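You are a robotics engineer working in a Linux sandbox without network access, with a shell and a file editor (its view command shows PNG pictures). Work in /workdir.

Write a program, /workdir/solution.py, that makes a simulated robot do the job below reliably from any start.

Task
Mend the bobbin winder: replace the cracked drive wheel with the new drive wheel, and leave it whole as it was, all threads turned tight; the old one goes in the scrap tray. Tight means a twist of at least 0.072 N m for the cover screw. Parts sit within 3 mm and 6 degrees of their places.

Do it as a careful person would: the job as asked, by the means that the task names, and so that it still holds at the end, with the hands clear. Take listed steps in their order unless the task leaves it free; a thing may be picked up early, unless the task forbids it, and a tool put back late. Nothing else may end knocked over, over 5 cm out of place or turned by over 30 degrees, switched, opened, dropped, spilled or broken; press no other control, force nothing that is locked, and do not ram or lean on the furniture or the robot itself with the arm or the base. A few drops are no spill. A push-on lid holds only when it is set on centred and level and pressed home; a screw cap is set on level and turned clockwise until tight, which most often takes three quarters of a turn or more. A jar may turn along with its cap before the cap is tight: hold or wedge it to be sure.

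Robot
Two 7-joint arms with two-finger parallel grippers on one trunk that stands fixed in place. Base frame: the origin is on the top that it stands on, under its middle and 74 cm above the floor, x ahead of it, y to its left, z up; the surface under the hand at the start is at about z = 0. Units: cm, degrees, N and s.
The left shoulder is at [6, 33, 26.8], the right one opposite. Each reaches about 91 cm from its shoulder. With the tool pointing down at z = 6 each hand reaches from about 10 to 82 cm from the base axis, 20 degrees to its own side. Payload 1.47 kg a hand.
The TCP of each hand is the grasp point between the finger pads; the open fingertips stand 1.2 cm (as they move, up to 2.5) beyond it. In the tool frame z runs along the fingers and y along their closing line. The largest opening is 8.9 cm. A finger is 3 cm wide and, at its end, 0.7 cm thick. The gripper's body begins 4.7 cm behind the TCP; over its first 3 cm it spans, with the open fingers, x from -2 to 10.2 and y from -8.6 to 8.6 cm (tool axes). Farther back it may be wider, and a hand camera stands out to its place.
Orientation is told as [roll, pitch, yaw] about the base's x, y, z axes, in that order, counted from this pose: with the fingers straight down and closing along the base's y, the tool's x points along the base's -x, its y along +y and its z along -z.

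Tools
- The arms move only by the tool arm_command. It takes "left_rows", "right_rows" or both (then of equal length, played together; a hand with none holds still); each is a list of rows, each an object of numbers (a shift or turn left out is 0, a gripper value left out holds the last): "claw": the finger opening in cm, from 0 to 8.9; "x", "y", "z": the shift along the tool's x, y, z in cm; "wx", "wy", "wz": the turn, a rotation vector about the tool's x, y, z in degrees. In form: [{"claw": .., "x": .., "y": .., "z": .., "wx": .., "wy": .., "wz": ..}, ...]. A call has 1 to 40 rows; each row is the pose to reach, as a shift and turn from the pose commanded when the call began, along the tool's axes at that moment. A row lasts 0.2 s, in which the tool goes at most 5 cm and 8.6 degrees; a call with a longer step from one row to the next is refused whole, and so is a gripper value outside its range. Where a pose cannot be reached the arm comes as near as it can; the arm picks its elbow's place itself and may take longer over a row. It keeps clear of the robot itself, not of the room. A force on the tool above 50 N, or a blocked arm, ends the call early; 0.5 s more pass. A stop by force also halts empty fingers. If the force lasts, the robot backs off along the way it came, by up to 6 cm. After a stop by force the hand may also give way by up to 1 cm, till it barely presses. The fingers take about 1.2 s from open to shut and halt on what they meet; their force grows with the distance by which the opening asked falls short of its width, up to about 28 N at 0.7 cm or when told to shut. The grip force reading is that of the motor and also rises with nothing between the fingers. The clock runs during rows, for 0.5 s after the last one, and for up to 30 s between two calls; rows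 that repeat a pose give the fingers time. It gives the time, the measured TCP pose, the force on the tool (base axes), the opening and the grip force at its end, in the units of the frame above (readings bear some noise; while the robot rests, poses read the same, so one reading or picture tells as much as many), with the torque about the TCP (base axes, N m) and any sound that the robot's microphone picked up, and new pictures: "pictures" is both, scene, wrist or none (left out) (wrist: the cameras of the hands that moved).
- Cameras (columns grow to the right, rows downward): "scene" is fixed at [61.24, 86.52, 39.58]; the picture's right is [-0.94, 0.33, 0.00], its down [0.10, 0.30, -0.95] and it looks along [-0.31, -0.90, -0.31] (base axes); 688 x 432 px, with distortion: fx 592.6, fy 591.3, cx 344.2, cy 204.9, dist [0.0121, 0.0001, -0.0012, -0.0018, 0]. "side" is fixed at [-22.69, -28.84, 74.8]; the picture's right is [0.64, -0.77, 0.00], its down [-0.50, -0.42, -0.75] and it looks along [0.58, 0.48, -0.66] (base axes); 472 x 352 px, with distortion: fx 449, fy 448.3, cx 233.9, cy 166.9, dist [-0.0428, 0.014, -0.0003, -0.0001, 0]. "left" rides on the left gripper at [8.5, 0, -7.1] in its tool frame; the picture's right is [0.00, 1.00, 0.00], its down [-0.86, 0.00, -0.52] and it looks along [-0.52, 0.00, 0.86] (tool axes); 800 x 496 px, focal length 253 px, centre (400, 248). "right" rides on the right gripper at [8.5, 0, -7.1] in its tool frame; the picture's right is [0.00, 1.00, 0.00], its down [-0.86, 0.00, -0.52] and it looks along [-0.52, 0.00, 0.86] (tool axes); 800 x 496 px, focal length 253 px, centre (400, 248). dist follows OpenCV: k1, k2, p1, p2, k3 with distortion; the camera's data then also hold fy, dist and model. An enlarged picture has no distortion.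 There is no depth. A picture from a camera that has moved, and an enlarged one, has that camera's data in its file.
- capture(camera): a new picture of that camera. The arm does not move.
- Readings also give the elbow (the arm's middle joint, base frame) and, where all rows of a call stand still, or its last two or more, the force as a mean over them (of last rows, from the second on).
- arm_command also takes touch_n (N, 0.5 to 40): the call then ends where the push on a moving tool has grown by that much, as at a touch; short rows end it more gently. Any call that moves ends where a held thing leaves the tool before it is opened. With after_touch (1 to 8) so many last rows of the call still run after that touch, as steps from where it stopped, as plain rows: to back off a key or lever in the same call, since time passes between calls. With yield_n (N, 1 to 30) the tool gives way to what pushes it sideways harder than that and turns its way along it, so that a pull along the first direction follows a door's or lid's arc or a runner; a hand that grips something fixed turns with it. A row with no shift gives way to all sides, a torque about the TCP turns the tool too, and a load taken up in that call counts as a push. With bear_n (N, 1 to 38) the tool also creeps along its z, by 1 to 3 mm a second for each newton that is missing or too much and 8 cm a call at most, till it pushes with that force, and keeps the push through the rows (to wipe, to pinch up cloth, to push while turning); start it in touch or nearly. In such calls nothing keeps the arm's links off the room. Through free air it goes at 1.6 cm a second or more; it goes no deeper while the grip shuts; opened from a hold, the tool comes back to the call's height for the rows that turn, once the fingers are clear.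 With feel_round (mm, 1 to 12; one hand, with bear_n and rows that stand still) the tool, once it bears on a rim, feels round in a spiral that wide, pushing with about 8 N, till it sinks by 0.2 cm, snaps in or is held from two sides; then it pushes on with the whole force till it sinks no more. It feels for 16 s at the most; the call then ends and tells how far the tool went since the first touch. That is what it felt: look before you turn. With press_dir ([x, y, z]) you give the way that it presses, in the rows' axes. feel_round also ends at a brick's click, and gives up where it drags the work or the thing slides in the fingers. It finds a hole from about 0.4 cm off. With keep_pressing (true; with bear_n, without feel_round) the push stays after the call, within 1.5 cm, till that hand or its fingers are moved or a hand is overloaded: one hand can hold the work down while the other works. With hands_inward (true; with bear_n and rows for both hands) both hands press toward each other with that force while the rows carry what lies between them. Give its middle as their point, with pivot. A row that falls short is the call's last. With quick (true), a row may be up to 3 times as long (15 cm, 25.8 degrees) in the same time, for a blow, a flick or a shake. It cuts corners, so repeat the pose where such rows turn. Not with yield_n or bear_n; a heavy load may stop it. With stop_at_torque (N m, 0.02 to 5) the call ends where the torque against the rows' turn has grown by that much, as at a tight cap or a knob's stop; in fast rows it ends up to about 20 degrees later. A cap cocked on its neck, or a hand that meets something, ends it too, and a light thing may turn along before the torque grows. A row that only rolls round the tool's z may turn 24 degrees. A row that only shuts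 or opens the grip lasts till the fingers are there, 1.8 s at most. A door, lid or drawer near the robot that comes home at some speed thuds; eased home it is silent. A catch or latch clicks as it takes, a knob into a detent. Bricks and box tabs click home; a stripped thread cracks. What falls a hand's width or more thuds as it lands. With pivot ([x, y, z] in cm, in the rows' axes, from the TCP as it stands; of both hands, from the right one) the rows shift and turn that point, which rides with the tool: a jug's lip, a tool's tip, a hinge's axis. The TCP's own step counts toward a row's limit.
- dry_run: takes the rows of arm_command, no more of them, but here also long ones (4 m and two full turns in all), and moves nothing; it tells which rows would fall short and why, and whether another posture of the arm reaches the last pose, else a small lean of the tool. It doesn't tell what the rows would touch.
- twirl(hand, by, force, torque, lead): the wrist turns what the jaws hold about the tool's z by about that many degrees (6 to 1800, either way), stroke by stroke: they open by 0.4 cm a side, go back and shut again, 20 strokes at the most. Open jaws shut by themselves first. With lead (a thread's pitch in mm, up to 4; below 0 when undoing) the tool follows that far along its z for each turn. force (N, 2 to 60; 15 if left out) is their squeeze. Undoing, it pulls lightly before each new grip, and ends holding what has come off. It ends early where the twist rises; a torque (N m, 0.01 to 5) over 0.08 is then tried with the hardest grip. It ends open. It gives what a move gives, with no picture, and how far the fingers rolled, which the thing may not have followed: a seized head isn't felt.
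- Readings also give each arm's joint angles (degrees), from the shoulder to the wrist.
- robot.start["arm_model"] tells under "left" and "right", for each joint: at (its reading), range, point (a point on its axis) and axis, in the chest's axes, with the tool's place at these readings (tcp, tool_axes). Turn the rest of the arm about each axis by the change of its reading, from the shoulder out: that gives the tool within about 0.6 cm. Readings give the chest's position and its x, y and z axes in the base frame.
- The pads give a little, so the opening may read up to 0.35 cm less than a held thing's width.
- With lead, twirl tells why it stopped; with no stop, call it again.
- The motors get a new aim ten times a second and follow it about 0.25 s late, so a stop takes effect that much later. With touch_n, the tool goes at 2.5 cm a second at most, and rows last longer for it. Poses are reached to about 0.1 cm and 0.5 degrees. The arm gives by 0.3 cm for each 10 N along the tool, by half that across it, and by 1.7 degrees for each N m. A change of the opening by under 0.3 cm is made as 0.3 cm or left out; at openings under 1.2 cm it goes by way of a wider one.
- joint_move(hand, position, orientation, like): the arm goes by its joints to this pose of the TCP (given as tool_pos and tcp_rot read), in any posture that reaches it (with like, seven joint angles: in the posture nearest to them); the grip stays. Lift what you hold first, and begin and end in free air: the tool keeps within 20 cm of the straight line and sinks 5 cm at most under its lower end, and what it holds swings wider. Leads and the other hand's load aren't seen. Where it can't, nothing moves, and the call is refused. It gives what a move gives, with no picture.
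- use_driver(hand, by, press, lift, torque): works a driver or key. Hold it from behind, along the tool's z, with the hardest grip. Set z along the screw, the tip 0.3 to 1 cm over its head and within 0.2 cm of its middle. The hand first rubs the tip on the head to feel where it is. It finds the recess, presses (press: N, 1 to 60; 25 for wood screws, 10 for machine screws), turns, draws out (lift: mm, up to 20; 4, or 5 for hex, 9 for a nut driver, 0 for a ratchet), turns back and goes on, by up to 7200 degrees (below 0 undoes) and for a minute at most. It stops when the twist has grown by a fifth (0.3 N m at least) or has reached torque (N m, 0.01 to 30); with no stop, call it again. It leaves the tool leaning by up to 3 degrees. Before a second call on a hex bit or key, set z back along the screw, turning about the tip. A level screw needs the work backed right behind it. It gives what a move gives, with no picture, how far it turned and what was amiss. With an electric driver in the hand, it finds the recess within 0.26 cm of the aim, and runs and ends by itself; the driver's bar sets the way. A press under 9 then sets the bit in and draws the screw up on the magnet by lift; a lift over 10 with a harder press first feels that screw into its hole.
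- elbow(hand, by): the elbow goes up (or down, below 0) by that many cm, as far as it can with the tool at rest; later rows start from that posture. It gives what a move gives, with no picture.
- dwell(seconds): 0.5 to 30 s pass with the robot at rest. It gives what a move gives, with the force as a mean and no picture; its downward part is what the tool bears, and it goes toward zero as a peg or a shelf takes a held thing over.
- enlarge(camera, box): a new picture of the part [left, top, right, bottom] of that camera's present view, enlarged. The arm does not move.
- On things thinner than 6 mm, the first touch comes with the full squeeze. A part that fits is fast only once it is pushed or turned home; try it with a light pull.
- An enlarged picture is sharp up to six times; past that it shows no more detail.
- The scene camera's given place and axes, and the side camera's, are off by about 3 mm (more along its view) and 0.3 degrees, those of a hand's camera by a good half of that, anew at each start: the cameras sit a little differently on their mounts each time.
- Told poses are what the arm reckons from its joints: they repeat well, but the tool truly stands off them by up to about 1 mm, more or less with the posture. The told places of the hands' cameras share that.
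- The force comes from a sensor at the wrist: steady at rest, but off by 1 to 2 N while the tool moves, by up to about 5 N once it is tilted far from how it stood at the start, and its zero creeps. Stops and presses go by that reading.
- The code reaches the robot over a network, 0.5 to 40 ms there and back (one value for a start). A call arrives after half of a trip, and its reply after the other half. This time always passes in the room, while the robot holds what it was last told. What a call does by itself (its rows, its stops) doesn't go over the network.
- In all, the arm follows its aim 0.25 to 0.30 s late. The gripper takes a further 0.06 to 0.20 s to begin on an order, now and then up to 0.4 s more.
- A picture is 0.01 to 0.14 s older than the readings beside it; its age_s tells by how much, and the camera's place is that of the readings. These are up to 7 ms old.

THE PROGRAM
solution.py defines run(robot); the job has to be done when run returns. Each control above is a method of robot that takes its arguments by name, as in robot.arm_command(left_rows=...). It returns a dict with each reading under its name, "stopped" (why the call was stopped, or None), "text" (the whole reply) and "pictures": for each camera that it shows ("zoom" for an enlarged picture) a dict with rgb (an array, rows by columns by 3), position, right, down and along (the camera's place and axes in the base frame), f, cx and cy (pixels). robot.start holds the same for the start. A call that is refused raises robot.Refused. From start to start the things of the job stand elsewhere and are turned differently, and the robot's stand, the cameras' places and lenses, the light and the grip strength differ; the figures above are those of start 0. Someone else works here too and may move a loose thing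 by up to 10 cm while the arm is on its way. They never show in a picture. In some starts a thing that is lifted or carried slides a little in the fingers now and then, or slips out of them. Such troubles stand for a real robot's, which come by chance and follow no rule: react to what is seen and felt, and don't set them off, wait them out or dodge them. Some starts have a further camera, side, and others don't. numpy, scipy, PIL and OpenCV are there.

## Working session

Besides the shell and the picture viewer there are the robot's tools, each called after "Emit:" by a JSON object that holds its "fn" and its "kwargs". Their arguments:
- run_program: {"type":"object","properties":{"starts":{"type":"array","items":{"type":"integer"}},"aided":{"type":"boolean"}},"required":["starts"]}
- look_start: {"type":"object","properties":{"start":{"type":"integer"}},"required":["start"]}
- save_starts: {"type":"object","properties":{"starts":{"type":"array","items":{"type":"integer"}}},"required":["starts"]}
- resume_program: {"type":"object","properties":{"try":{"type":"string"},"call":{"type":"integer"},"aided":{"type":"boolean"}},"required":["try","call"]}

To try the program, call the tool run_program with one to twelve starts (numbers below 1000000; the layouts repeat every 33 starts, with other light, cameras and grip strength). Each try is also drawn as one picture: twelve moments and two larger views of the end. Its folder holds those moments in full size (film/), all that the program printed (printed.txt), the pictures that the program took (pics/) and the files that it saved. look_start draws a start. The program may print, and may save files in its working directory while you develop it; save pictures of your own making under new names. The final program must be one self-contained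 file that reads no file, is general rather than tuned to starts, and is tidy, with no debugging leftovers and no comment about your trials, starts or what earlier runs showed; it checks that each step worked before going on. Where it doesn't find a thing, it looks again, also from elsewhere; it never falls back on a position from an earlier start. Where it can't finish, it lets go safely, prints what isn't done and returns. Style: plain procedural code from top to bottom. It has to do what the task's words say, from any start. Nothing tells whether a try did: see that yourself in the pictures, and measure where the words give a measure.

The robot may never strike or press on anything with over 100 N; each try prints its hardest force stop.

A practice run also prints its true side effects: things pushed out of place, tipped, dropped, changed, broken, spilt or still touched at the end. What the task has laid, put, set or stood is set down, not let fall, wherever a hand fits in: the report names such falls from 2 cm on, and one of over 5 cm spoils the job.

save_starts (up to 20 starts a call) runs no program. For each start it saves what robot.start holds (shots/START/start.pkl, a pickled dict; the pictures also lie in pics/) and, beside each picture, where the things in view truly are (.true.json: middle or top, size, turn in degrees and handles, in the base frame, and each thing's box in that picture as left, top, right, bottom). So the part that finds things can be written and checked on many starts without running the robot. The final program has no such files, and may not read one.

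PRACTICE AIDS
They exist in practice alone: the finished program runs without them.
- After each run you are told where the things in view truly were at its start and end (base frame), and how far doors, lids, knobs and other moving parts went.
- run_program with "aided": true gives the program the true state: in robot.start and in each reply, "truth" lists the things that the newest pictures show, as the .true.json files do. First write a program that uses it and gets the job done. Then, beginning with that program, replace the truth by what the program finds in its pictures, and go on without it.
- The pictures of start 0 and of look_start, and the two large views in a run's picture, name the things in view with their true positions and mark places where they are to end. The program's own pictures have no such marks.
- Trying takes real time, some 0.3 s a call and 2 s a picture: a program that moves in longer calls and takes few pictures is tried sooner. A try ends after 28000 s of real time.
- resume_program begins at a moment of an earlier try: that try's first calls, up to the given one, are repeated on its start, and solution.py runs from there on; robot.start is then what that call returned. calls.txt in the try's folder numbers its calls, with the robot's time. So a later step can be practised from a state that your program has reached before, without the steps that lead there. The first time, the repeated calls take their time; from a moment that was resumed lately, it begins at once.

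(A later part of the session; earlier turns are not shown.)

```bash
cd /workdir && wc -l src/*.py && cat src/p1.py && cat build.sh
```

```text
  270 src/p1.py
  237 src/p2.py
  235 src/p3.py
  645 src/p4.py
 1387 total
"""Mend the bobbin winder: take it apart, swap the drive wheel, and put it together again.

The right hand does the work and looks with its own camera before every grasp and every fit.
The left hand holds the winder down while the collar is pulled. Units: cm, degrees, N, N m.
A pose is a pair of a position and a rotation matrix in the base frame.
"""
import itertools

import cv2
import numpy as np
from scipy.spatial.transform import Rotation

UP = np.array([0.0, 0.0, 1.0])
ZERO = np.zeros(3)
LEVEL = np.eye(3)
DOWN = np.diag([-1.0, 1.0, -1.0])
BASE = {'left': np.array([6.0, 33.0, 0.0]), 'right': np.array([6.0, -33.0, 0.0])}
LENS_PLACE = np.array([8.5, 0.0, -7.1])
LENS_AXES = np.array([[0.0, -0.856, -0.517], [1.0, 0.0, 0.0], [0.0, -0.517, 0.856]])

SPINDLE_TIP = 11.04
SCREWS = {'first screw': 4.4, 'second screw': -4.4}
PITCH = 0.07
SEAT = {'old wheel': 5.82, 'new wheel': 5.82, 'cover': 5.5, 'collar': 8.54, 'bobbin': 9.39, 'driver': 0.5}
HEAD_TIGHT, HEAD_FREE = 8.8, 9.25    # heights of a screw's top
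RECESS, SCREW_LENGTH = 0.36, 1.6
POST_TOP = 8.12
STAND_TOP = 3.98
TRAY_FLOOR = 0.4
TIGHT = 0.15                        # the twist to reach: twice what counts as tight
GOOD_MATCH, FAIR_MATCH = 0.65, 0.45   # shares of a thing's edges that a picture has to show
FIXED = (0, 0, 0, 0, 0, 0)
TRIES = 6
LOOKOUTS = [(0, 32), (50, 32), (-35, 32), (25, 48), (75, 36, -40), (10, 24)]
NUDGES = [ZERO, (0.5, 0, 0), (-0.5, 0, 0), (0, 0.5, 0), (0, -0.5, 0)]
PROBES = [0.055 * k ** 0.5 * np.array([np.cos(2.4 * k), np.sin(2.4 * k), 0]) for k in range(2, 22)]

now = {}                # the newest readings, and the robot itself
aim = {}                # the pose last commanded to each hand
where = {}              # for each thing, what it rests on or is held by, and its pose on that
views = []              # the first wide pictures of the table
mount = np.zeros(6)     # how the right camera sits off its told place: shift, then turn
mount_slack = np.full(6, 0.2)


class Mishap(Exception):
    """A step did not work out."""


# ---------------------------------------------------------------- geometry

def unit(v):
    return v / np.linalg.norm(v, axis=-1, keepdims=True)


def turn(vector):
    return Rotation.from_rotvec(vector, degrees=True).as_matrix()


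def rotvec(matrix):
    return Rotation.from_matrix(matrix).as_rotvec(degrees=True)


def spin(angle):
    return turn([0, 0, angle])


def wrap(angle):
    return (angle + 180) % 360 - 180


def heading(v):
    return np.degrees(np.arctan2(v[1], v[0]))


def span(a, b):
    """Distance between two points, seen from above."""
    return float(np.hypot(a[0] - b[0], a[1] - b[1]))


def at_height(p, z):
    return np.array([p[0], p[1], z], float)


def attitude(yaw, lean=0.0):
    """Tool axes with the fingers down, leaned about their closing line."""
    return spin(yaw) @ turn([0, lean, 0]) @ DOWN


def yaw_of(axes):
    return heading(axes[:, 1]) - 90


def fingertip(width):
    """How far the fingertips stand beyond the TCP at this opening."""
    return np.sqrt(5.5 ** 2 - (width / 2 - 0.9) ** 2) - 3.0


def compose(a, b):
    return a[0] + a[1] @ b[0], a[1] @ b[1]


def inverse(a):
    return -a[0] @ a[1], a[1].T


def raised(pose, by):
    return pose[0] + by * UP, pose[1]


def tool_pose(hand='right'):
    axes = Rotation.from_euler('xyz', now[hand + '_tcp_rot'], degrees=True).as_matrix() @ DOWN
    return np.array(now[hand + '_tool_pos'], float), axes


def pose_of(name, changes=()):
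    """A thing's pose in the base frame, with trial changes to it and to what it rests on."""
    if name in ('table', 'hand'):
        return tool_pose() if name == 'hand' else (ZERO, LEVEL)
    support, at, axes = where[name]
    if name in changes:
        at, axes = at + changes[name][:3], turn(changes[name][3:]) @ axes
    return compose(pose_of(support, changes), (at, axes))


def attach(name, support, pose=None):
    """Note that a thing now rests on this support, at this pose in the base frame."""
    where[name] = (support, *compose(inverse(pose_of(support)), pose or pose_of(name)))


def family(name):
    """A thing and all that rests on it."""
    return [name] + [member for other in where if where[other][0] == name for member in family(other)]


def in_hand():
    return next((name for name in where if where[name][0] == 'hand'), None)


# ---------------------------------------------------------------- shapes of the things

def lathe(at, axes, profile, rings=(), sides=()):
    """A round solid; rings (r, z, points) and sides (r, z0, z1, points) are its visible edges."""
    return dict(at=at, axes=axes, profile=np.array(profile, float), rings=rings, sides=sides)


def block(at, axes, low, high, edges=False):
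    return dict(at=at, axes=axes, low=np.array(low, float), high=np.array(high, float), edges=edges)


def bobbin(at, axes):
    profile = [(1.283, 0), (1.283, 0.14), (1.177, 0.141), (1.177, 1.069), (1.283, 1.07), (1.283, 1.16)]
    rings = [(1.283, 0.14, 40), (1.283, 1.07, 40), (1.283, 1.161, 50), (0.314, 1.161, 20)]
    return [lathe(at, axes, profile, rings)]


def collar(at, axes):
    profile = [(1.511, 0.02), (1.511, 0.826), (1.465, 0.889)]
    rings = [(1.511, 0.02, 50), (1.511, 0.826, 50), (1.465, 0.89, 30), (0.305, 0.89, 24)]
    return [lathe(at, axes, profile, rings, [(1.511, 0.2, 0.7, 3)])]


def wheel(at, axes):
    profile = [(2, 0), (2.2, 0.2), (2.2, 0.7), (2, 0.9), (0.9, 0.911), (0.9, 2), (0.8, 2.1)]
    rings = [(2.2, 0.2, 50), (2.2, 0.7, 30), (1.712, 0.912, 60), (0.8, 2.101, 20), (0.433, 2.101, 24)]
    return [lathe(at, axes, profile, rings, [(0.9, 1.1, 1.9, 4)])]


def cover(at, axes):
    return [block(at, axes, [-5.41, -2.9, 0], [5.41, 2.9, 2.9], True),
            lathe(at, axes, [(0.48, 2.8), (0.48, 2.9)], [(0.48, 2.901, 16)])]


def screw(at, axes):
    """A screw's head, with its origin in the middle of the top face."""
    rings = [(0.44, -0.09, 26), (0.345, 0.001, 22), (0.28, 0.001, 22)]
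    return [lathe(at, axes, [(0.44, -0.38), (0.44, -0.09), (0.345, 0)], rings, [(0.44, -0.35, -0.12, 4)])]


def driver(at, axes):
    """The screwdriver, with its origin at the tip."""
    profile = [(0.06, 0), (0.24, 0.35), (0.24, 1.1), (0.3, 1.413), (0.3, 6.969), (0.59, 6.97),
               (1.257, 7.471), (1.257, 14.1), (1.1, 14.45)]
    rings = [(0.3, 1.413, 30), (1.257, 7.471, 50), (1.103, 14.451, 50)]
    return [lathe(at, axes, profile, rings, [(0.3, 1.6, 6, 20), (1.292, 7.9, 13.7, 14)])]


def stand(at, axes):
    """The screwdriver's stand, with its origin on the table under the screwdriver's hole."""
    holes = [lathe(at + x * axes[:, 0], axes, [(r, 3.9), (r, STAND_TOP)], [(r, STAND_TOP + 0.001, 24)])
             for x, r in ((0, 0.376), (-3.5, 0.312), (-6, 0.312))]
    return [block(at, axes, [-7.49, -2.48, 0], [2.5, 2.48, STAND_TOP], True), *holes]


def winder(at, axes):
    """The bare winder's works, with the origin on the table under the spindle."""
    spindle = lathe(at, axes, [(0.415, 5.5), (0.415, 8.51), (0.283, 8.56), (0.283, 10.94), (0.183, SPINDLE_TIP)],
                    [(0.283, 10.94, 24), (0.183, SPINDLE_TIP + 0.001, 16), (0.415, 8.51, 16)], [(0.283, 8.8, 10.7, 10)])
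    posts = [lathe(at + x * axes[:, 0], axes, [(0.55, 5.5), (0.55, 8.02), (0.45, POST_TOP)],
                   [(0.245, POST_TOP + 0.001, 20), (0.55, 8.02, 20)], [(0.55, 6, 7.8, 4)]) for x in SCREWS.values()]
    pinion = lathe(at + 2.755 * axes[:, 0], axes, [(0.495, 5.5), (0.495, 6.8), (0.355, 6.96)], [(0.355, 6.961, 14)])
    return [spindle, *posts, pinion]


def body(at, axes):
    """The winder's body: a box whose rounded top edges show as outlines against the table."""
    rims = [lathe(at + axes @ start, axes @ turn(swing), [(0.5, 0), (0.5, length)], sides=[(0.5, 1, length - 1, n)])
            for start, swing, length, n in (([-6.5, 5.5, 5], [0, 90, 0], 19, 24), ([-6.5, -5.5, 5], [0, 90, 0], 19, 24),
                                            ([-6.5, 5.5, 5], [90, 0, 0], 11, 12), ([12.5, 5.5, 5], [90, 0, 0], 11, 12))]
    return [*rims, block(at, axes, [-7, -6, 0], [13, 6, 5]), block(at, axes, [-6.5, -5.5, 0], [12.5, 5.5, 5.49])]


def fingers(at, axes):
    half, tip = now['right_width'] / 2, fingertip(now['right_width']) + 0.05
    return [block(at, axes, [-1.55, half - 0.05, -5], [1.55, half + 1.3, tip]),
            block(at, axes, [-1.55, -half - 1.3, -5], [1.55, 0.05 - half, tip])]


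SHAPE = {'bobbin': bobbin, 'collar': collar, 'old wheel': wheel, 'new wheel': wheel, 'cover': cover,
         'first screw': screw, 'second screw': screw, 'driver': driver, 'stand': stand,
         'winder': winder, 'body': body}

# How each thing looks from above: patches of (colour, height, middle, half size, from, to), where
# from and to bound the distance from the rectangle of that half size.
ROUND = (0, 0)
SIGNS = {
    'winder': [('cream', 5.5, (3, 0), (10, 6), -1.6, -0.3), ('table', 5.5, (3, 0), (10, 6), 0.4, 2),
               ('red', 5.6, (10.2, 3), ROUND, -1, 1.4)],
    'tray': [('red', 1.6, ROUND, (5.5, 4.5), -2.5, 0), ('not red', 1.6, ROUND, (5.5, 4.5), 0.4, 1.5),
             ('table', 1.6, ROUND, (5.5, 4.5), 0.4, 2.5)],
    'stand': [('yellow', 15, ROUND, ROUND, -1, 1.1), ('yellow', 8.3, ROUND, ROUND, -1, 1.1),
              ('wood', STAND_TOP, (-2.5, 0), (5, 2.5), -3, 0),
              ('table', STAND_TOP, (-2.5, 0), (5, 2.5), 0.4, 2)],
    'leaflet': [('table', 0, (0, -1.5), (21, 1.4), -2, 0), ('not table', 0, (0, 1.5), (21, 1.4), -2, 0),
                ('not table', 0, (0, 9.6), (21, 9.6), -10, 0), ('table', 0, (0, 9.6), (21, 9.6), 0, 3)],
    'new wheel': [('dark', 0.7, ROUND, ROUND, 1.7, 2.2), ('not table', 0.9, ROUND, ROUND, -1, 2),
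                  ('not dark', 1.3, ROUND, ROUND, -1, 1.4), ('table', 0.6, ROUND, ROUND, 2.6, 3.4)],
    'old wheel': [('wood', 0.8, ROUND, ROUND, 1.7, 2.2), ('not red', 1.3, ROUND, ROUND, -1, 1.4),
                  ('not wood', 0.6, ROUND, ROUND, 2.6, 3.4)],
    'cover': [('grey', 2.9, ROUND, (5.4, 2.9), -2, 0), ('not grey', 2.9, ROUND, (5.4, 2.9), 0.2, 1),
              ('table', 2.9, ROUND, (5.4, 2.9), 1, 2.5)],
    'collar': [('blue', 0.8, ROUND, ROUND, 0.5, 1.5), ('not blue', 0.6, ROUND, ROUND, 1.8, 2.5)],
    'bobbin': [('not table', 1.1, ROUND, ROUND, 0.4, 1.25), ('not blue', 1.1, ROUND, ROUND, -1, 1.25),
               ('table', 0.7, ROUND, ROUND, 1.7, 2.5)],
}
HEADINGS = {'winder': range(0, 360, 4), 'tray': range(0, 180, 6), 'stand': range(0, 360, 8),
            'leaflet': range(0, 360, 3), 'cover': range(0, 180, 4)}


# The room that each thing takes: boxes of (middle, half size, height).
BULK = {
    'winder': [((3, 0), (10, 6), 5.5), (ROUND, (0.3, 0.3), SPINDLE_TIP), (ROUND, (5, 0.6), 8.2)],
    'body': [((10.2, 3), (0.4, 0.4), 11), ((10.2, -3), (1, 1), 9.5)],
    'cover': [(ROUND, (5.4, 2.9), 3.4)],
    'collar': [(ROUND, (1.4, 1.4), 0.9)],
    'bobbin': [(ROUND, (1.2, 1.2), 1.2)],
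    'old wheel': [(ROUND, (2, 2), 2.1)],
    'new wheel': [(ROUND, (2, 2), 2.1)],
    'driver': [(ROUND, (1.3, 1.3), 14.6)],
    'stand': [((-2.5, 0), (5, 2.5), STAND_TOP), ((-2.5, 0), (7.5, 1.5), 0.7)],
    'tray': [(ROUND, (5.5, 4.5), 2.2)],
    'leaflet': [((0, 9.65), (21, 9.65), 26.5)],
    'wall': [((0, 50), (200, 50), 200)],
}

# How each thing is held: its width, the fingertips' height over its foot, and the opening beforehand.
GRIP = {'bobbin': (2.56, 0.22, 4.6), 'collar': (3.0, 0.16, 4.8), 'cover': (5.8, 1.0, 8.0),
        'old wheel': (1.8, 1.1, 3.4), 'new wheel': (1.8, 1.1, 3.4), 'driver': (2.6, 9.8, 5.0)}


#!/bin/bash
# ./build.sh [dev [extra python]]
cd /workdir; cat src/p1.py src/p2.py src/p3.py src/p4.py > solution.py
if [ -n "$1" ]; then cat dev.py >> solution.py; echo "$2" >> solution.py; fi
python3 -m py_compile solution.py && wc -l solution.py
```

```bash
cd /workdir && cat src/p4.py
```

```text
# ---------------------------------------------------------------- looking

def wide_view(hand='right'):
    call('capture', camera=hand)
    return dict(now['pictures'][hand], hand=hand, fingers=fingers(*tool_pose()))


def close_up(names, margin=0.8):
    """An enlarged picture of these things, from the right hand's camera."""
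    eye, axes = compose(tool_pose(), (LENS_PLACE, LENS_AXES))
    points = outlines([name for name in names if name != 'body'], eye)[0]
    points = np.vstack([points + margin * side * axis for axis in axes.T[:2] for side in (-1, 1)])
    size = np.array([800, 496])
    pixels = np.clip(project(dict(eye=eye, axes=axes, f=253.0, middle=size / 2), points), 0, size)
    low, high = pixels.min(0), pixels.max(0)
    half = size / 2 * max(1 / 5, *(high - low) / size)
    middle = np.clip((low + high) / 2, half, size - half)
    call('enlarge', camera='right', box=np.round(np.r_[middle - half, middle + half]).astype(int).tolist())
    return dict(now['pictures']['zoom'], hand='right', fingers=fingers(*tool_pose()))


def slacks_of(name):
    """How far a thing, and each part on it, may be off the pose that is noted for it."""
    slacks = {name: (0.4, 0.4, 0.02, 0, 0, 3 * (name in HEADINGS))}
    for part in family(name)[1:]:
        lean = 2 * (part == 'driver')
        loose = (0.04, 0.04, 0.2 if part in SCREWS else 0.03, lean, lean, 0.5 * (part == 'cover'))
        slacks[part] = FIXED if part == 'body' else loose
    return dict(slacks, mount=mount_slack.copy())


def best_fit(picture, slacks, starts, enough=GOOD_MATCH):
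    """Fit from one first shift after another, until the edges match well. Returns the share and the changes."""
    best = 0.0, None
    for start in starts:
        changes, shares = fit([picture], slacks, np.array(start, float))
        if shares['all'] > best[0]:
            best = shares['all'], changes
        if best[0] > enough:
            break
    return best


def measure(name, **looser):
    """Measure a thing and the parts on it, if it is about where it is thought to be."""
    slacks = dict(slacks_of(name), **looser)
    share, changes = best_fit(close_up(slacks), slacks, NUDGES)
    if share > FAIR_MATCH:
        adopt(changes)
    return share > FAIR_MATCH


def spot(name, pictures, middle, reach):
    """Find a thing by its colours, near the middle."""
    score, pose = max((search([picture], name, middle, reach) for picture in pictures), key=lambda hit: hit[0])
    if score > 0.2:
        attach(name, 'table', pose)
    return score > 0.2


def locate(name):
    """Measure a thing from where the hand is, or else look around for it."""
    if name in SHAPE and measure(name):
        return True
    return spot(name, [wide_view()], pose_of(name)[0], 16) and (name not in SHAPE or measure(name))


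def lookout(azimuth, out, roll=0.0, height=40.0, hand='right'):
    return BASE[hand] + spin(azimuth)[:, 0] * out + height * UP, attitude(azimuth + 180 + roll, 12)


def hunt(name):
    """Look for a thing from high up: first around its last place, then all over the table."""
    at = pose_of(name)[0]
    azimuth, out = heading(at - BASE['right']), np.clip(span(at, BASE['right']), 26, 60)
    nearby = [(azimuth, out, roll, 28) for roll in (0, -80, 80)]
    for view in nearby + LOOKOUTS:
        if route('right', lookout(*view)):
            travel([lookout(*view)])
            if spot(name, [wide_view()], at, 25 if view in nearby else 60):
                return
    raise Mishap(f'the {name} is nowhere to be seen')


def approach(target, goal, options, opening, rise, back=0.0):
    """Choose how to get at the target, go over it and measure it. Returns the chosen option."""
    for _ in range(5):
        option = choose(options(), goal, opening, target, rise)
        before, (at, axes) = pose_of(target)[0], raised(goal(*option), rise)
        arm = at + back * spin(yaw_of(axes))[:, 0] - before
        travel(((before + spin(angle) @ arm, spin(angle) @ axes) for angle in (0, 45, -45, 90, -90, 135, -135)),
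               claw=None if in_hand() else opening)
        if not locate(target):
            hunt(target)
        elif span(before, pose_of(target)[0]) < 1.2 and has_room(goal(*option), opening, target):
            return option
    raise Mishap(f'cannot get a good look at the {target}')


def check_hold():
    """Measure how the held thing sits in the fingers."""
    name = in_hand()
    picture, yaw = close_up([name]), 1.5 * (name == 'cover')
    shifts = [(x, 0, z) for x in (0, 0.4, -0.4) for z in (0, -0.25, 0.25, -0.55, 0.55, 1.0)]
    share, changes = best_fit(picture, {name: (0.6, 0.15, 0.6, 0.7, 6, yaw)}, shifts, 0.88)
    if name != 'driver':
        firm = best_fit(picture, {name: (0.2, 0.15, 0.03, 0.7, 1.5, yaw)}, [ZERO])
        share, changes = firm if firm[0] > share - 0.06 else (share, changes)
    if share < FAIR_MATCH:
        raise Mishap(f'cannot see how the {name} sits in the fingers')
    adopt(changes)


def survey():
    """Find everything on the table, and move the left hand out of the way."""
    for hand in BASE:
        aim[hand] = tool_pose(hand)
        move(raised(aim[hand], max(0, 34 - aim[hand][0][2])), hand)
    azimuth = max(-42, heading(aim['left'][0] - BASE['left']))
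    travel((lookout(azimuth, out, hand='left') for out in (32, 36, 28)), 'left')
    views[:] = [wide_view('left')]
    wanted = ['winder', 'tray', 'stand', 'new wheel']
    for view in LOOKOUTS:
        if wanted and route('right', lookout(*view)):
            travel([lookout(*view)])
            views.append(wide_view())
            wanted = [name for name in wanted if not spot(name, views[-2:], (28, -10), 50)]
    if wanted:
        raise Mishap('cannot see the ' + ' or the '.join(wanted))
    find_leaflet()
    where['driver'] = 'stand', SEAT['driver'] * UP, LEVEL
    where['body'] = 'winder', ZERO, LEVEL
    for name in ('old wheel', 'cover', 'collar', 'bobbin'):
        where[name] = 'winder', SEAT[name] * UP, LEVEL
    for name, x in SCREWS.items():
        where[name] = 'winder', np.array([x, 0, HEAD_TIGHT]), LEVEL
    rest_left()


def find_leaflet():
    """Find the leaflet; the wall runs close behind it, along the table like the screwdriver's stand."""
    first = [dict(now['robot'].start['pictures'][hand], hand=hand) for hand in BASE]
    score, (at, axes) = search(views + first, 'leaflet', (30, -10), 50)
    if score < 0.15:
        raise Mishap('cannot see where the leaflet stands')
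    attach('leaflet', 'table', (at, axes))
    along = spin(square_to('stand', heading(axes[:, 0])))
    corners = [at + axes @ [x, 19.3, 0] for x in (-21, 21)]
    attach('wall', 'table', (max(corners, key=lambda corner: corner @ along[:, 1]), along))


def rest_left():
    """Take the left hand to where it is least in the way."""
    def crowding(pose):
        return sum(max(0, 33 - span(pose[0], pose_of(name)[0])) for name in ('winder', 'tray', 'new wheel'))
    rests = [lookout(azimuth, 30, 0, 42, 'left') for azimuth in range(-50, 61, 10)]
    travel(sorted((pose for pose in rests if has_room(pose, 12, 'winder')), key=crowding), 'left', 0)


def calibrate():
    """Learn how the right camera sits on its mount, by looking at the winder from three sides."""
    def goal(yaw, lean):
        return at_height(pose_of('winder')[0], 18), attitude(yaw, lean)
    middle, _ = approach('winder', goal, lambda: stances(pose_of('winder')[0]), 8.8, 0)
    slacks = slacks_of('winder')
    pictures = [close_up(slacks)]
    for side in (1, -1):
        travel(goal(middle + side * angle, 0) for angle in (115, 90, 60, 30, 0))
        pictures.append(close_up(slacks))
    changes, shares = fit(pictures, slacks)
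    if shares['all'] < FAIR_MATCH:
        raise Mishap('the winder does not look the same from all sides')
    adopt(changes)
    mount_slack[:] = 0


# ---------------------------------------------------------------- taking and putting

def upright(axes):
    """The lean of these axes, without their yaw."""
    return axes @ spin(-heading(axes[:, 0]))


def yaws_on(name, *angles):
    """Yaws of the hand at these angles to a thing's length, either way round."""
    return [heading(pose_of(name)[1][:, 0]) + half + angle for half in (0, 180) for angle in angles]


def square_to(name, yaw):
    return min(yaws_on(name, 0), key=lambda other: abs(wrap(other - yaw)))


def grasp_pose(name, yaw, lean=0.0):
    at, axes = pose_of(name)
    width, height, _ = GRIP[name]
    tool = upright(axes) @ attitude(square_to(name, yaw) if name == 'cover' else yaw, lean)
    point = np.array([-0.7 * np.sign(lean), 0, fingertip(width)])
    return at + axes[:, 2] * (height + 0.8 * abs(np.sin(np.radians(lean)))) - tool @ point, tool


def carry_pose(at, yaw, lean=0.0):
    """The tool's pose that brings the foot of the held thing to this place."""
    foot = at + 2.2 * abs(np.sin(np.radians(lean))) * UP, spin(yaw) @ turn([0, lean, 0])
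    return compose(foot, inverse(where[in_hand()][1:]))


def grip(name, pose):
    """Come down round a thing from above and take hold of it."""
    width, height, _ = GRIP[name]
    over = BULK[name][0][2] - height + 0.6
    travel([raised(pose, over + 2.5)])
    if move(raised(pose, over)) or move(pose, shift=0.5, touch_n=5):
        raise Mishap(f'the fingers met something on the way to the {name}')
    set_claw(0)
    if abs(now['right_width'] - width) > 0.4:
        raise Mishap(f'the fingers did not close on the {name}')
    at, axes = pose_of(name)
    attach(name, 'hand', (at, upright(axes) @ spin(yaw_of(tool_pose()[1]))))


def let_go(name, support, pose):
    """Open the fingers, draw them off, and look whether the thing has stayed where it was put."""
    attach(name, support, pose)
    set_claw(GRIP[name][2])
    move(raised(aim['right'], BULK[name][0][2] - GRIP[name][1] + 4))
    if best_fit(close_up([name]), {name: (0.4, 0.4, 0.2, 2, 2, 3 * (name in HEADINGS))}, NUDGES)[0] < FAIR_MATCH:
        raise Mishap(f'the {name} has not stayed where it was put')


def take(name):
    """Pick a thing up, from the winder, from the stand or from the table."""
    support = where[name][0]
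    target = support if support in ('winder', 'stand') else name

    def options():
        at = pose_of(name)[0]
        if name in ('cover', 'driver'):
            return stances(at, (0,), yaws_on(name, 0) if name == 'cover' else yaws_on(name, 0, 90))
        if support == 'winder':
            return stances(at, (0,), yaws_on(support, 0, -25, 25)) if 'wheel' in name else stances(at)
        return stances(at, (0, -12, 12, -22, 22, -32))

    def goal(yaw, lean):
        return grasp_pose(name, yaw, lean)
    yaw, lean = approach(target, goal, options, GRIP[name][2], 6.5 if name in ('bobbin', 'collar') else 8.0)
    pose = pose_of(name)
    grip(name, goal(yaw, lean))
    clear = {'winder': SPINDLE_TIP, 'stand': STAND_TOP}.get(support, 1.0) + 1.2
    if move(raised(aim['right'], clear - pose[0][2]), shift=0.5, touch_n=9):
        now['stuck'] = name
        move(goal(yaw, lean))
        let_go(name, support, pose)
        raise Mishap(f'the {name} does not come free')
    if name == 'cover':
        for part, x in SCREWS.items():
            where[part] = 'cover', np.array([x, 0, HEAD_TIGHT - SEAT['cover']]), LEVEL
    if lean:
        park(name)
        take(name)


def set_down(name, pose, support, floor):
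    travel([raised(pose, 2.2)])
    move(raised(pose, -0.5), shift=0.25, touch_n=3)
    at, axes = pose_of(name)
    let_go(name, support, (at_height(at, floor), spin(heading(axes[:, 0]))))


def park(name):
    """Set the held thing down on a free part of the table."""
    options = [(at, *stance) for at in free_spots(6.0 if name == 'cover' else 2.2) for stance in stances(at)[:5]]
    option = choose(options, carry_pose, GRIP[name][2], name, 5.0)
    set_down(name, carry_pose(*option), 'table', 0.0)


def scrap(name):
    """Lay the held thing in the middle of the scrap tray."""
    def goal(yaw, lean):
        return carry_pose(at_height(pose_of('tray')[0], TRAY_FLOOR), yaw, lean)
    option = approach('tray', goal, lambda: stances(pose_of('tray')[0], (0, -12, 12, -22, 22)), GRIP[name][2], 14.0)
    set_down(name, goal(*option), 'tray', TRAY_FLOOR)


def feel_in(goal, slack):
    """Lower the held thing to within the slack of its goal; where it catches, try a little to the side."""
    pose, caught_at, probes = goal, np.inf, []
    while move(pose, shift=0.15, touch_n=3) and aim['right'][0][2] > goal[0][2] + slack:
        z = aim['right'][0][2]
        if z < caught_at - 0.8:
            caught_at, probes = z, [pose[0] + offset for offset in PROBES]
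        if not probes:
            raise Mishap(f'the {in_hand()} does not go into its place')
        pose = probes.pop(0), goal[1]
        move((at_height(pose[0], z + 0.5), goal[1]))
    return pose


def screws_to_posts():
    """For the screws that hang in the held cover: their tips, the ways to their posts, and how clearly they show."""
    slacks = {'winder': (0.2, 0.2, 0.1, 0.5, 0.5, 1), 'body': FIXED, 'cover': (0.1, 0.05, 0.03, 0.3, 0.7, 0.5)}
    share, changes = best_fit(close_up(['cover']), slacks, [ZERO])
    if share < FAIR_MATCH:
        raise Mishap('cannot see how the cover lies over the winder')
    at, axes = pose_of('winder', changes)
    posts = [at + axes @ [x, 0, POST_TOP] for x in SCREWS.values()]
    found = []
    for name in SCREWS:
        shift, clearness = best_shift(close_up([name]), name, grid(ROUND, 0.3, 0.015).reshape(-1, 3), changes)
        head, axes = pose_of(name, changes)
        tip = head + shift - SCREW_LENGTH * axes[:, 2]
        found.append((tip, min((post - tip for post in posts), key=np.linalg.norm), clearness))
    return map(np.array, zip(*found))


def lower_cover(goal):
    """Lower the cover just so far that both screws are seen to have entered their posts, and then on."""
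    feel_in(raised(goal, 1.3), 0.3)
    for count in range(24):
        tips, ways, clearness = screws_to_posts()
        way, line, over = ways.mean(0), tips[0] - tips[1], aim['right']
        swing = wrap(heading(line + ways[0] - ways[1]) - heading(line))
        if span(way, ZERO) > 0.04 + 0.004 * count or abs(swing) > 0.6 + 0.05 * count or not -0.3 < way[2] < -0.06:
            move((over[0] + way + 0.18 * UP, spin(swing * (abs(swing) > 0.45)) @ over[1]))
            continue
        move(raised(over, ways[:, 2].min() - 0.14), shift=0.1, touch_n=3)
        _, ways, after = screws_to_posts()
        if max(span(way, ZERO) for way in ways) < 0.12 and np.all(after - 1 > 0.65 * (clearness - 1)):
            pose = at_height(aim['right'][0], goal[0][2]), aim['right'][1]
            move(raised(pose, 0.15), shift=0.2, touch_n=12)
            return pose
        move(raised(over, 0.1), shift=0.1)
    raise Mishap('the screws do not enter their posts')


def seat(name):
    """Put the held part onto the spindle, or the screwdriver into its stand."""
    support, top = ('stand', STAND_TOP) if name == 'driver' else ('winder', SPINDLE_TIP)

    def options():
        angles = {'cover': (0,), 'new wheel': (0, -25, 25)}.get(name, range(0, 180, 20))
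        return stances(pose_of(support)[0], (0,), yaws_on(support, *angles))

    def goal(yaw, _):
        return carry_pose(at_height(pose_of(support)[0], SEAT[name]), square_to(support, yaw) if name == 'cover' else yaw)
    entry = top - SEAT[name]
    option = approach(support, goal, options, GRIP[name][2], entry + 4, {'cover': 9, 'new wheel': 2.5}.get(name, 0))
    travel([raised(goal(*option), entry + 2.5)])
    check_hold()
    move(raised(goal(*option), entry + 1))
    pose = lower_cover(goal(*option)) if name == 'cover' else feel_in(goal(*option), 1.2)
    move(raised(pose, -0.3), shift=0.2, touch_n=7)
    at, axes = pose_of(name)
    if at[2] - SEAT[name] > (1.0 if name in ('collar', 'driver') else 0.35):
        raise Mishap(f'the {name} does not go down to its seat')
    let_go(name, support, (at_height(pose_of(support)[0], at[2] if name == 'collar' else SEAT[name]),
                           pose_of(support)[1] if name == 'cover' else spin(heading(axes[:, 0]))))
    if name == 'cover':
        for part, x in SCREWS.items():
            where[part] = 'winder', np.array([x, 0, HEAD_FREE]), LEVEL


# ---------------------------------------------------------------- the collar

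def way_to_hold(angle, yaw):
    """Poses of the leaning left hand, from beside the winder till its shut fingers are on the cover."""
    at, axes = pose_of('winder')
    tool = attitude(yaw, -45)
    hold = at + axes @ spin(angle) @ [4.3, 0, 8.4] - tool @ [1.5, 0, fingertip(0)]
    return [(hold + spin(yaw) @ [-back, 0, up], tool) for back, up in ((8, 5), (4, 3.5), (0, 1.5), (0, 0))]


def pull_plans():
    """Ways for the left hand to hold the winder down that leave the right hand room to pull.

    Each is the left hand's way, the right hand's stance, and where the right hand waits meanwhile.
    """
    at, axes = pose_of('winder')
    holds = [(angle, veer, heading(axes[:, 0]) + angle + veer + 180)
             for angle in (28, -28, 152, -152) for veer in (0, -20, 20, -40, 40, -55, 55)]

    def effort(hold):
        _, veer, yaw = hold
        return abs(abs(roll_at('left', at, yaw)) - 135) + 0.5 * abs(roll_at('right', at, yaw + 180)) + 1.2 * abs(veer)
    for angle, _, yaw in sorted(holds, key=effort):
        way = way_to_hold(angle, yaw)
        left = all(has_room(pose, 0, 'winder') for pose in way) and route('left', way[0], way[1:])
        for stance in stances(at, (0,), yaw + np.arange(140, 221, 10)) if left else ():
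            pose = grasp_pose('collar', *stance)
            left_tips = (carried(hand_points(0)[0], way[3:]) - pose[0]) @ pose[1]
            right = (box_distance(left_tips, ROUND, (1.5, 3.3)).min() > 0.45 and has_room(pose, 4.8, 'winder')
                     and route('right', raised(pose, 10), [pose]))
            if right and reachable(('left', left + way[1:]), ('right', right + [pose])):
                yield way, stance, aim['right']
            elif right and reachable(('right', right), ('left', left + way[1:]), ('right', [pose])):
                yield way, stance, right[-1]


def pull_collar():
    """Pull the collar off the spindle while the left hand holds the winder down."""
    def goal(yaw, lean):
        return grasp_pose('collar', yaw, lean)
    azimuth = heading(pose_of('winder')[0] - BASE['right'])
    travel(lookout(azimuth - aside, 36, 0, 28) for aside in (60, 45, 30))
    way, stance, waiting = pick(pull_plans(), 'the left hand cannot get at the winder to hold it down')
    travel([waiting], claw=GRIP['collar'][2])
    travel(way[:1], 'left')
    try:
        if play('left', steps(aim['left'], way[1:3])):
            raise Mishap('the left hand was stopped on its way to the winder')
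        move(raised(way[3], -0.6), 'left', 0.3, touch_n=4)
        play('left', [aim['left']] * 10, bear_n=30, keep_pressing=True, press_dir=(-UP @ way[3][1]).tolist())
        if np.linalg.norm(tool_pose('left')[0] - way[3][0]) > 0.8 or force('left')[2] < 20:
            raise Mishap('the left hand does not bear on the cover')
        grip('collar', goal(*approach('winder', goal, lambda: [stance], GRIP['collar'][2], 10.0)))
        move(raised(aim['right'], 3.8), shift=0.25)
        if pose_of('collar')[0][2] < SPINDLE_TIP:
            raise Mishap('the collar does not come off')
        move(raised(aim['right'], 6))
    finally:
        move(raised(aim['left'], 2.5), 'left')
        play('left', steps(aim['left'], way[1::-1]))
    travel([waiting])
    rest_left()


def press_collar():
    """Press the collar home with the fingertips."""
    def goal(yaw, lean):
        return at_height(pose_of('winder')[0], pose_of('collar')[0][2] + 0.89 + fingertip(1.2)), attitude(yaw, lean)
    option = approach('winder', goal, lambda: stances(pose_of('winder')[0]), 1.3, 6.0)
    move(raised(goal(*option), 0.4))
    play('right', [aim['right']] * 14, bear_n=38)
    move(raised(goal(*option), 6.0), claw=4.8)
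    where['collar'] = 'winder', SEAT['collar'] * UP, LEVEL
    if not measure('winder', collar=(0.01, 0.01, 0.4, 0, 0, 0)) or where['collar'][1][2] > SEAT['collar'] + 0.15:
        raise Mishap('the collar is not home')


# ---------------------------------------------------------------- the screws

def tip_height():
    return pose_of('driver')[0][2]


def twist():
    return now['right_wrist_torque'][2] - now['twist at rest']


def turning(at, z, first, last, step):
    """Poses that turn the screwdriver about its own axis."""
    n = int(np.ceil(abs(last - first) / step))
    return [tip_pose(at, z, yaw) for yaw in np.linspace(first, last, n + 1)[1:]]


def set_on(name):
    """Bring the screwdriver's tip over a screw. Returns the yaws between which it can be turned."""
    def goal(yaw, _):
        return carry_pose(pose_of(name)[0], yaw)

    def options():
        at = pose_of(name)[0]
        return sorted(stances(at), key=lambda stance: abs(roll_at('right', at, stance[0])))
    yaw, _ = approach('winder', goal, options, GRIP['driver'][2], 3.5)
    call('elbow', hand='right', by=30)
    check_hold()
    at = pose_of(name)[0]
    travel([raised(goal(yaw, 0), 1.2)])
    now['twist at rest'] = now['right_wrist_torque'][2]
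    low, high = (next((angle for angle in (150, 135, 105, 75, 45, 15)
                       if reachable(('right', turning(at, at[2], yaw, yaw + side * angle, 15)))), 0) for side in (-1, 1))
    sweep = min(270, (low + high) // 90 * 90)
    if not sweep:
        raise Mishap(f'the wrist cannot turn at the {name}')
    middle = yaw + np.clip(0, sweep / 2 - low, high - sweep / 2)
    return yaw, middle - sweep / 2, middle + sweep / 2


def tip_pose(at, z, yaw):
    return carry_pose(at_height(at, z), yaw)


def ease_off(at, z, yaw):
    """Turn back until the twist is gone, because a twisted bit sticks in the screw. Returns the new yaw."""
    for _ in range(12):
        if abs(twist()) < 0.035:
            break
        yaw += 3 * np.sign(twist())
        play('right', [tip_pose(at, z - 0.3, yaw)])
    return yaw


def stroke(at, z, yaw, first, last, step, **options):
    """Lift the tip, turn back to the first yaw, press the tip into the screw and turn it to the last."""
    yaw = ease_off(at, z, yaw)
    if play('right', [tip_pose(at, z + 0.8, yaw)] * 2 + turning(at, z + 0.8, yaw, first, 23), quick=True):
        raise Mishap('the screwdriver caught on something')
    down = [tip_pose(at, z + 0.2, first), tip_pose(at, z - 0.33, first)]
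    return play('right', down + turning(at, z - 0.33, first, last, step), quick=True, **options)


def draw_out(name, at, z, yaw):
    """Take the screwdriver off a screw. Returns whether the screw's head is up, going by where the tip was."""
    pressed = tool_pose()
    move(tip_pose(at, z + 0.1, ease_off(at, z, yaw)))
    if move(raised(aim['right'], 3.5), shift=0.5, touch_n=6):
        raise Mishap(f'the screwdriver sticks in the {name}')
    check_hold()
    top = compose(pressed, where['driver'][1:])[0][2] + RECESS - pose_of('winder')[0][2]
    is_up = top > (HEAD_TIGHT + HEAD_FREE) / 2
    where[name] = 'winder', np.array([SCREWS[name], 0, HEAD_FREE if is_up else HEAD_TIGHT]), LEVEL
    return is_up


def undo(name):
    """Turn a screw out until it rises no more."""
    yaw, low, high = set_on(name)
    at = pose_of(name)[0]
    heights = [at[2] - RECESS]
    for count in range(1, int(10.5 * 360 / (high - low))):
        stroke(at, heights[-1] + PITCH / 2, yaw, low, high, 23)
        heights.append(tip_height())
        yaw = high
        if count * (high - low) > 7.4 * 360 and heights[-1] - heights[-3] < 0.06:
            break
    if not draw_out(name, at, heights[-1], yaw):
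        raise Mishap(f'the {name} has not come out')


def tighten(name):
    """Turn a screw in, and then on in small steps until it is tight."""
    yaw, low, high = set_on(name)
    at = pose_of(name)[0]
    z = at[2] - RECESS
    for count in range(1, int(13 * 360 / (high - low))):
        near = count * (high - low) > 5.3 * 360 or now['mishaps']
        stopped = stroke(at, z - PITCH / 2, yaw, high, low, 8 if near else 23, stop_at_torque=0.08)
        yaw = yaw_of(aim['right'][1] @ where['driver'][2] @ DOWN)
        yaw = (low + high) / 2 + wrap(yaw - (low + high) / 2)
        z = z if stopped else tip_height()
        for _ in range(15 if stopped or twist() > 0.05 else 0):
            if twist() > TIGHT or yaw < low - 10:
                break
            yaw -= 3
            play('right', [tip_pose(at, z - 0.4, yaw)])
        if twist() > TIGHT:
            break
    tight = twist() > TIGHT
    if draw_out(name, at, z, yaw) or not tight:
        raise Mishap(f'the {name} has not gone tight')


# ---------------------------------------------------------------- the job

def get(name):
    """Have this thing in the hand. Where the cover was found to be still fast, undo its screws further first."""
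    if now.pop('stuck', None) == 'cover':
        for _, *step in UNSCREWING:
            attempt(*step)
    if name == 'collar' and where[name][0] == 'winder':
        pull_collar()
    elif in_hand() != name:
        take(name)


def recover():
    """After a mishap: get the right hand clear, and take a fresh hold of what it has."""
    name = in_hand()
    if not name:
        set_claw(min(8.8, now['right_width'] + 3))
    move(raised(aim['right'], 5.0), touch_n=10)
    if name and name != 'driver':
        park(name)
    if 'body' in where and aim['left'][0][2] < 30:
        travel(lookout(azimuth, 36, 0, 28) for azimuth in (0, -20, 20, -40))
        rest_left()


def attempt(thing, action, part=None):
    """Take a thing and do something with it; after a mishap, try again."""
    for count in range(TRIES):
        now['mishaps'] = count
        try:
            if thing:
                get(thing)
            return action(*filter(None, [part or thing]))
        except Mishap as mishap:
            if count == TRIES - 1:
                raise
            print(f'Trying again: {mishap}.')
            try:
                recover()
            except Mishap as another:
                print(f'Also, {another}.')


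def give_up():
    """Put down what the right hand holds, and take the hand clear."""
    for put in (seat, park) if in_hand() == 'driver' else (park, park):
        try:
            if in_hand():
                put(in_hand())
        except Mishap as mishap:
            print(f'Also, {mishap}.')
    if in_hand():
        move(raised(aim['right'], -pose_of(in_hand())[0][2]), shift=0.5, touch_n=4)
        set_claw(GRIP[in_hand()][2])
        attach(in_hand(), 'table')
    move(raised(aim['right'], 8.0), touch_n=10)


UNSCREWING = [
    ('undo the first screw', 'driver', undo, 'first screw'),
    ('undo the second screw', 'driver', undo, 'second screw'),
    ('stand the screwdriver aside', 'driver', seat),
]
STEPS = [
    ('find the things', None, survey),
    ('measure the winder', None, calibrate),
    ('take the bobbin off', 'bobbin', park),
    ('pull the collar off', 'collar', park),
    *UNSCREWING,
    ('take the cover off', 'cover', park),
    ('lay the cracked wheel in the scrap tray', 'old wheel', scrap),
    ('fit the new wheel', 'new wheel', seat),
    ('put the cover on', 'cover', seat),
    ('tighten the first screw', 'driver', tighten, 'first screw'),
    ('tighten the second screw', 'driver', tighten, 'second screw'),
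    ('put the screwdriver back', 'driver', seat),
    ('put the collar on', 'collar', seat),
    ('press the collar home', None, press_collar),
    ('put the bobbin on', 'bobbin', seat),
]


def run(robot):
    now.update(robot.start, robot=robot)
    for k, (_, *step) in enumerate(STEPS):
        try:
            attempt(*step)
        except Mishap as mishap:
            give_up()
            print(f'Stopped: {mishap}. Not done:', '; '.join(later[0] for later in STEPS[k:]) + '.')
            return
    move(raised(aim['right'], 8.0))
    print('The bobbin winder is mended.')
```

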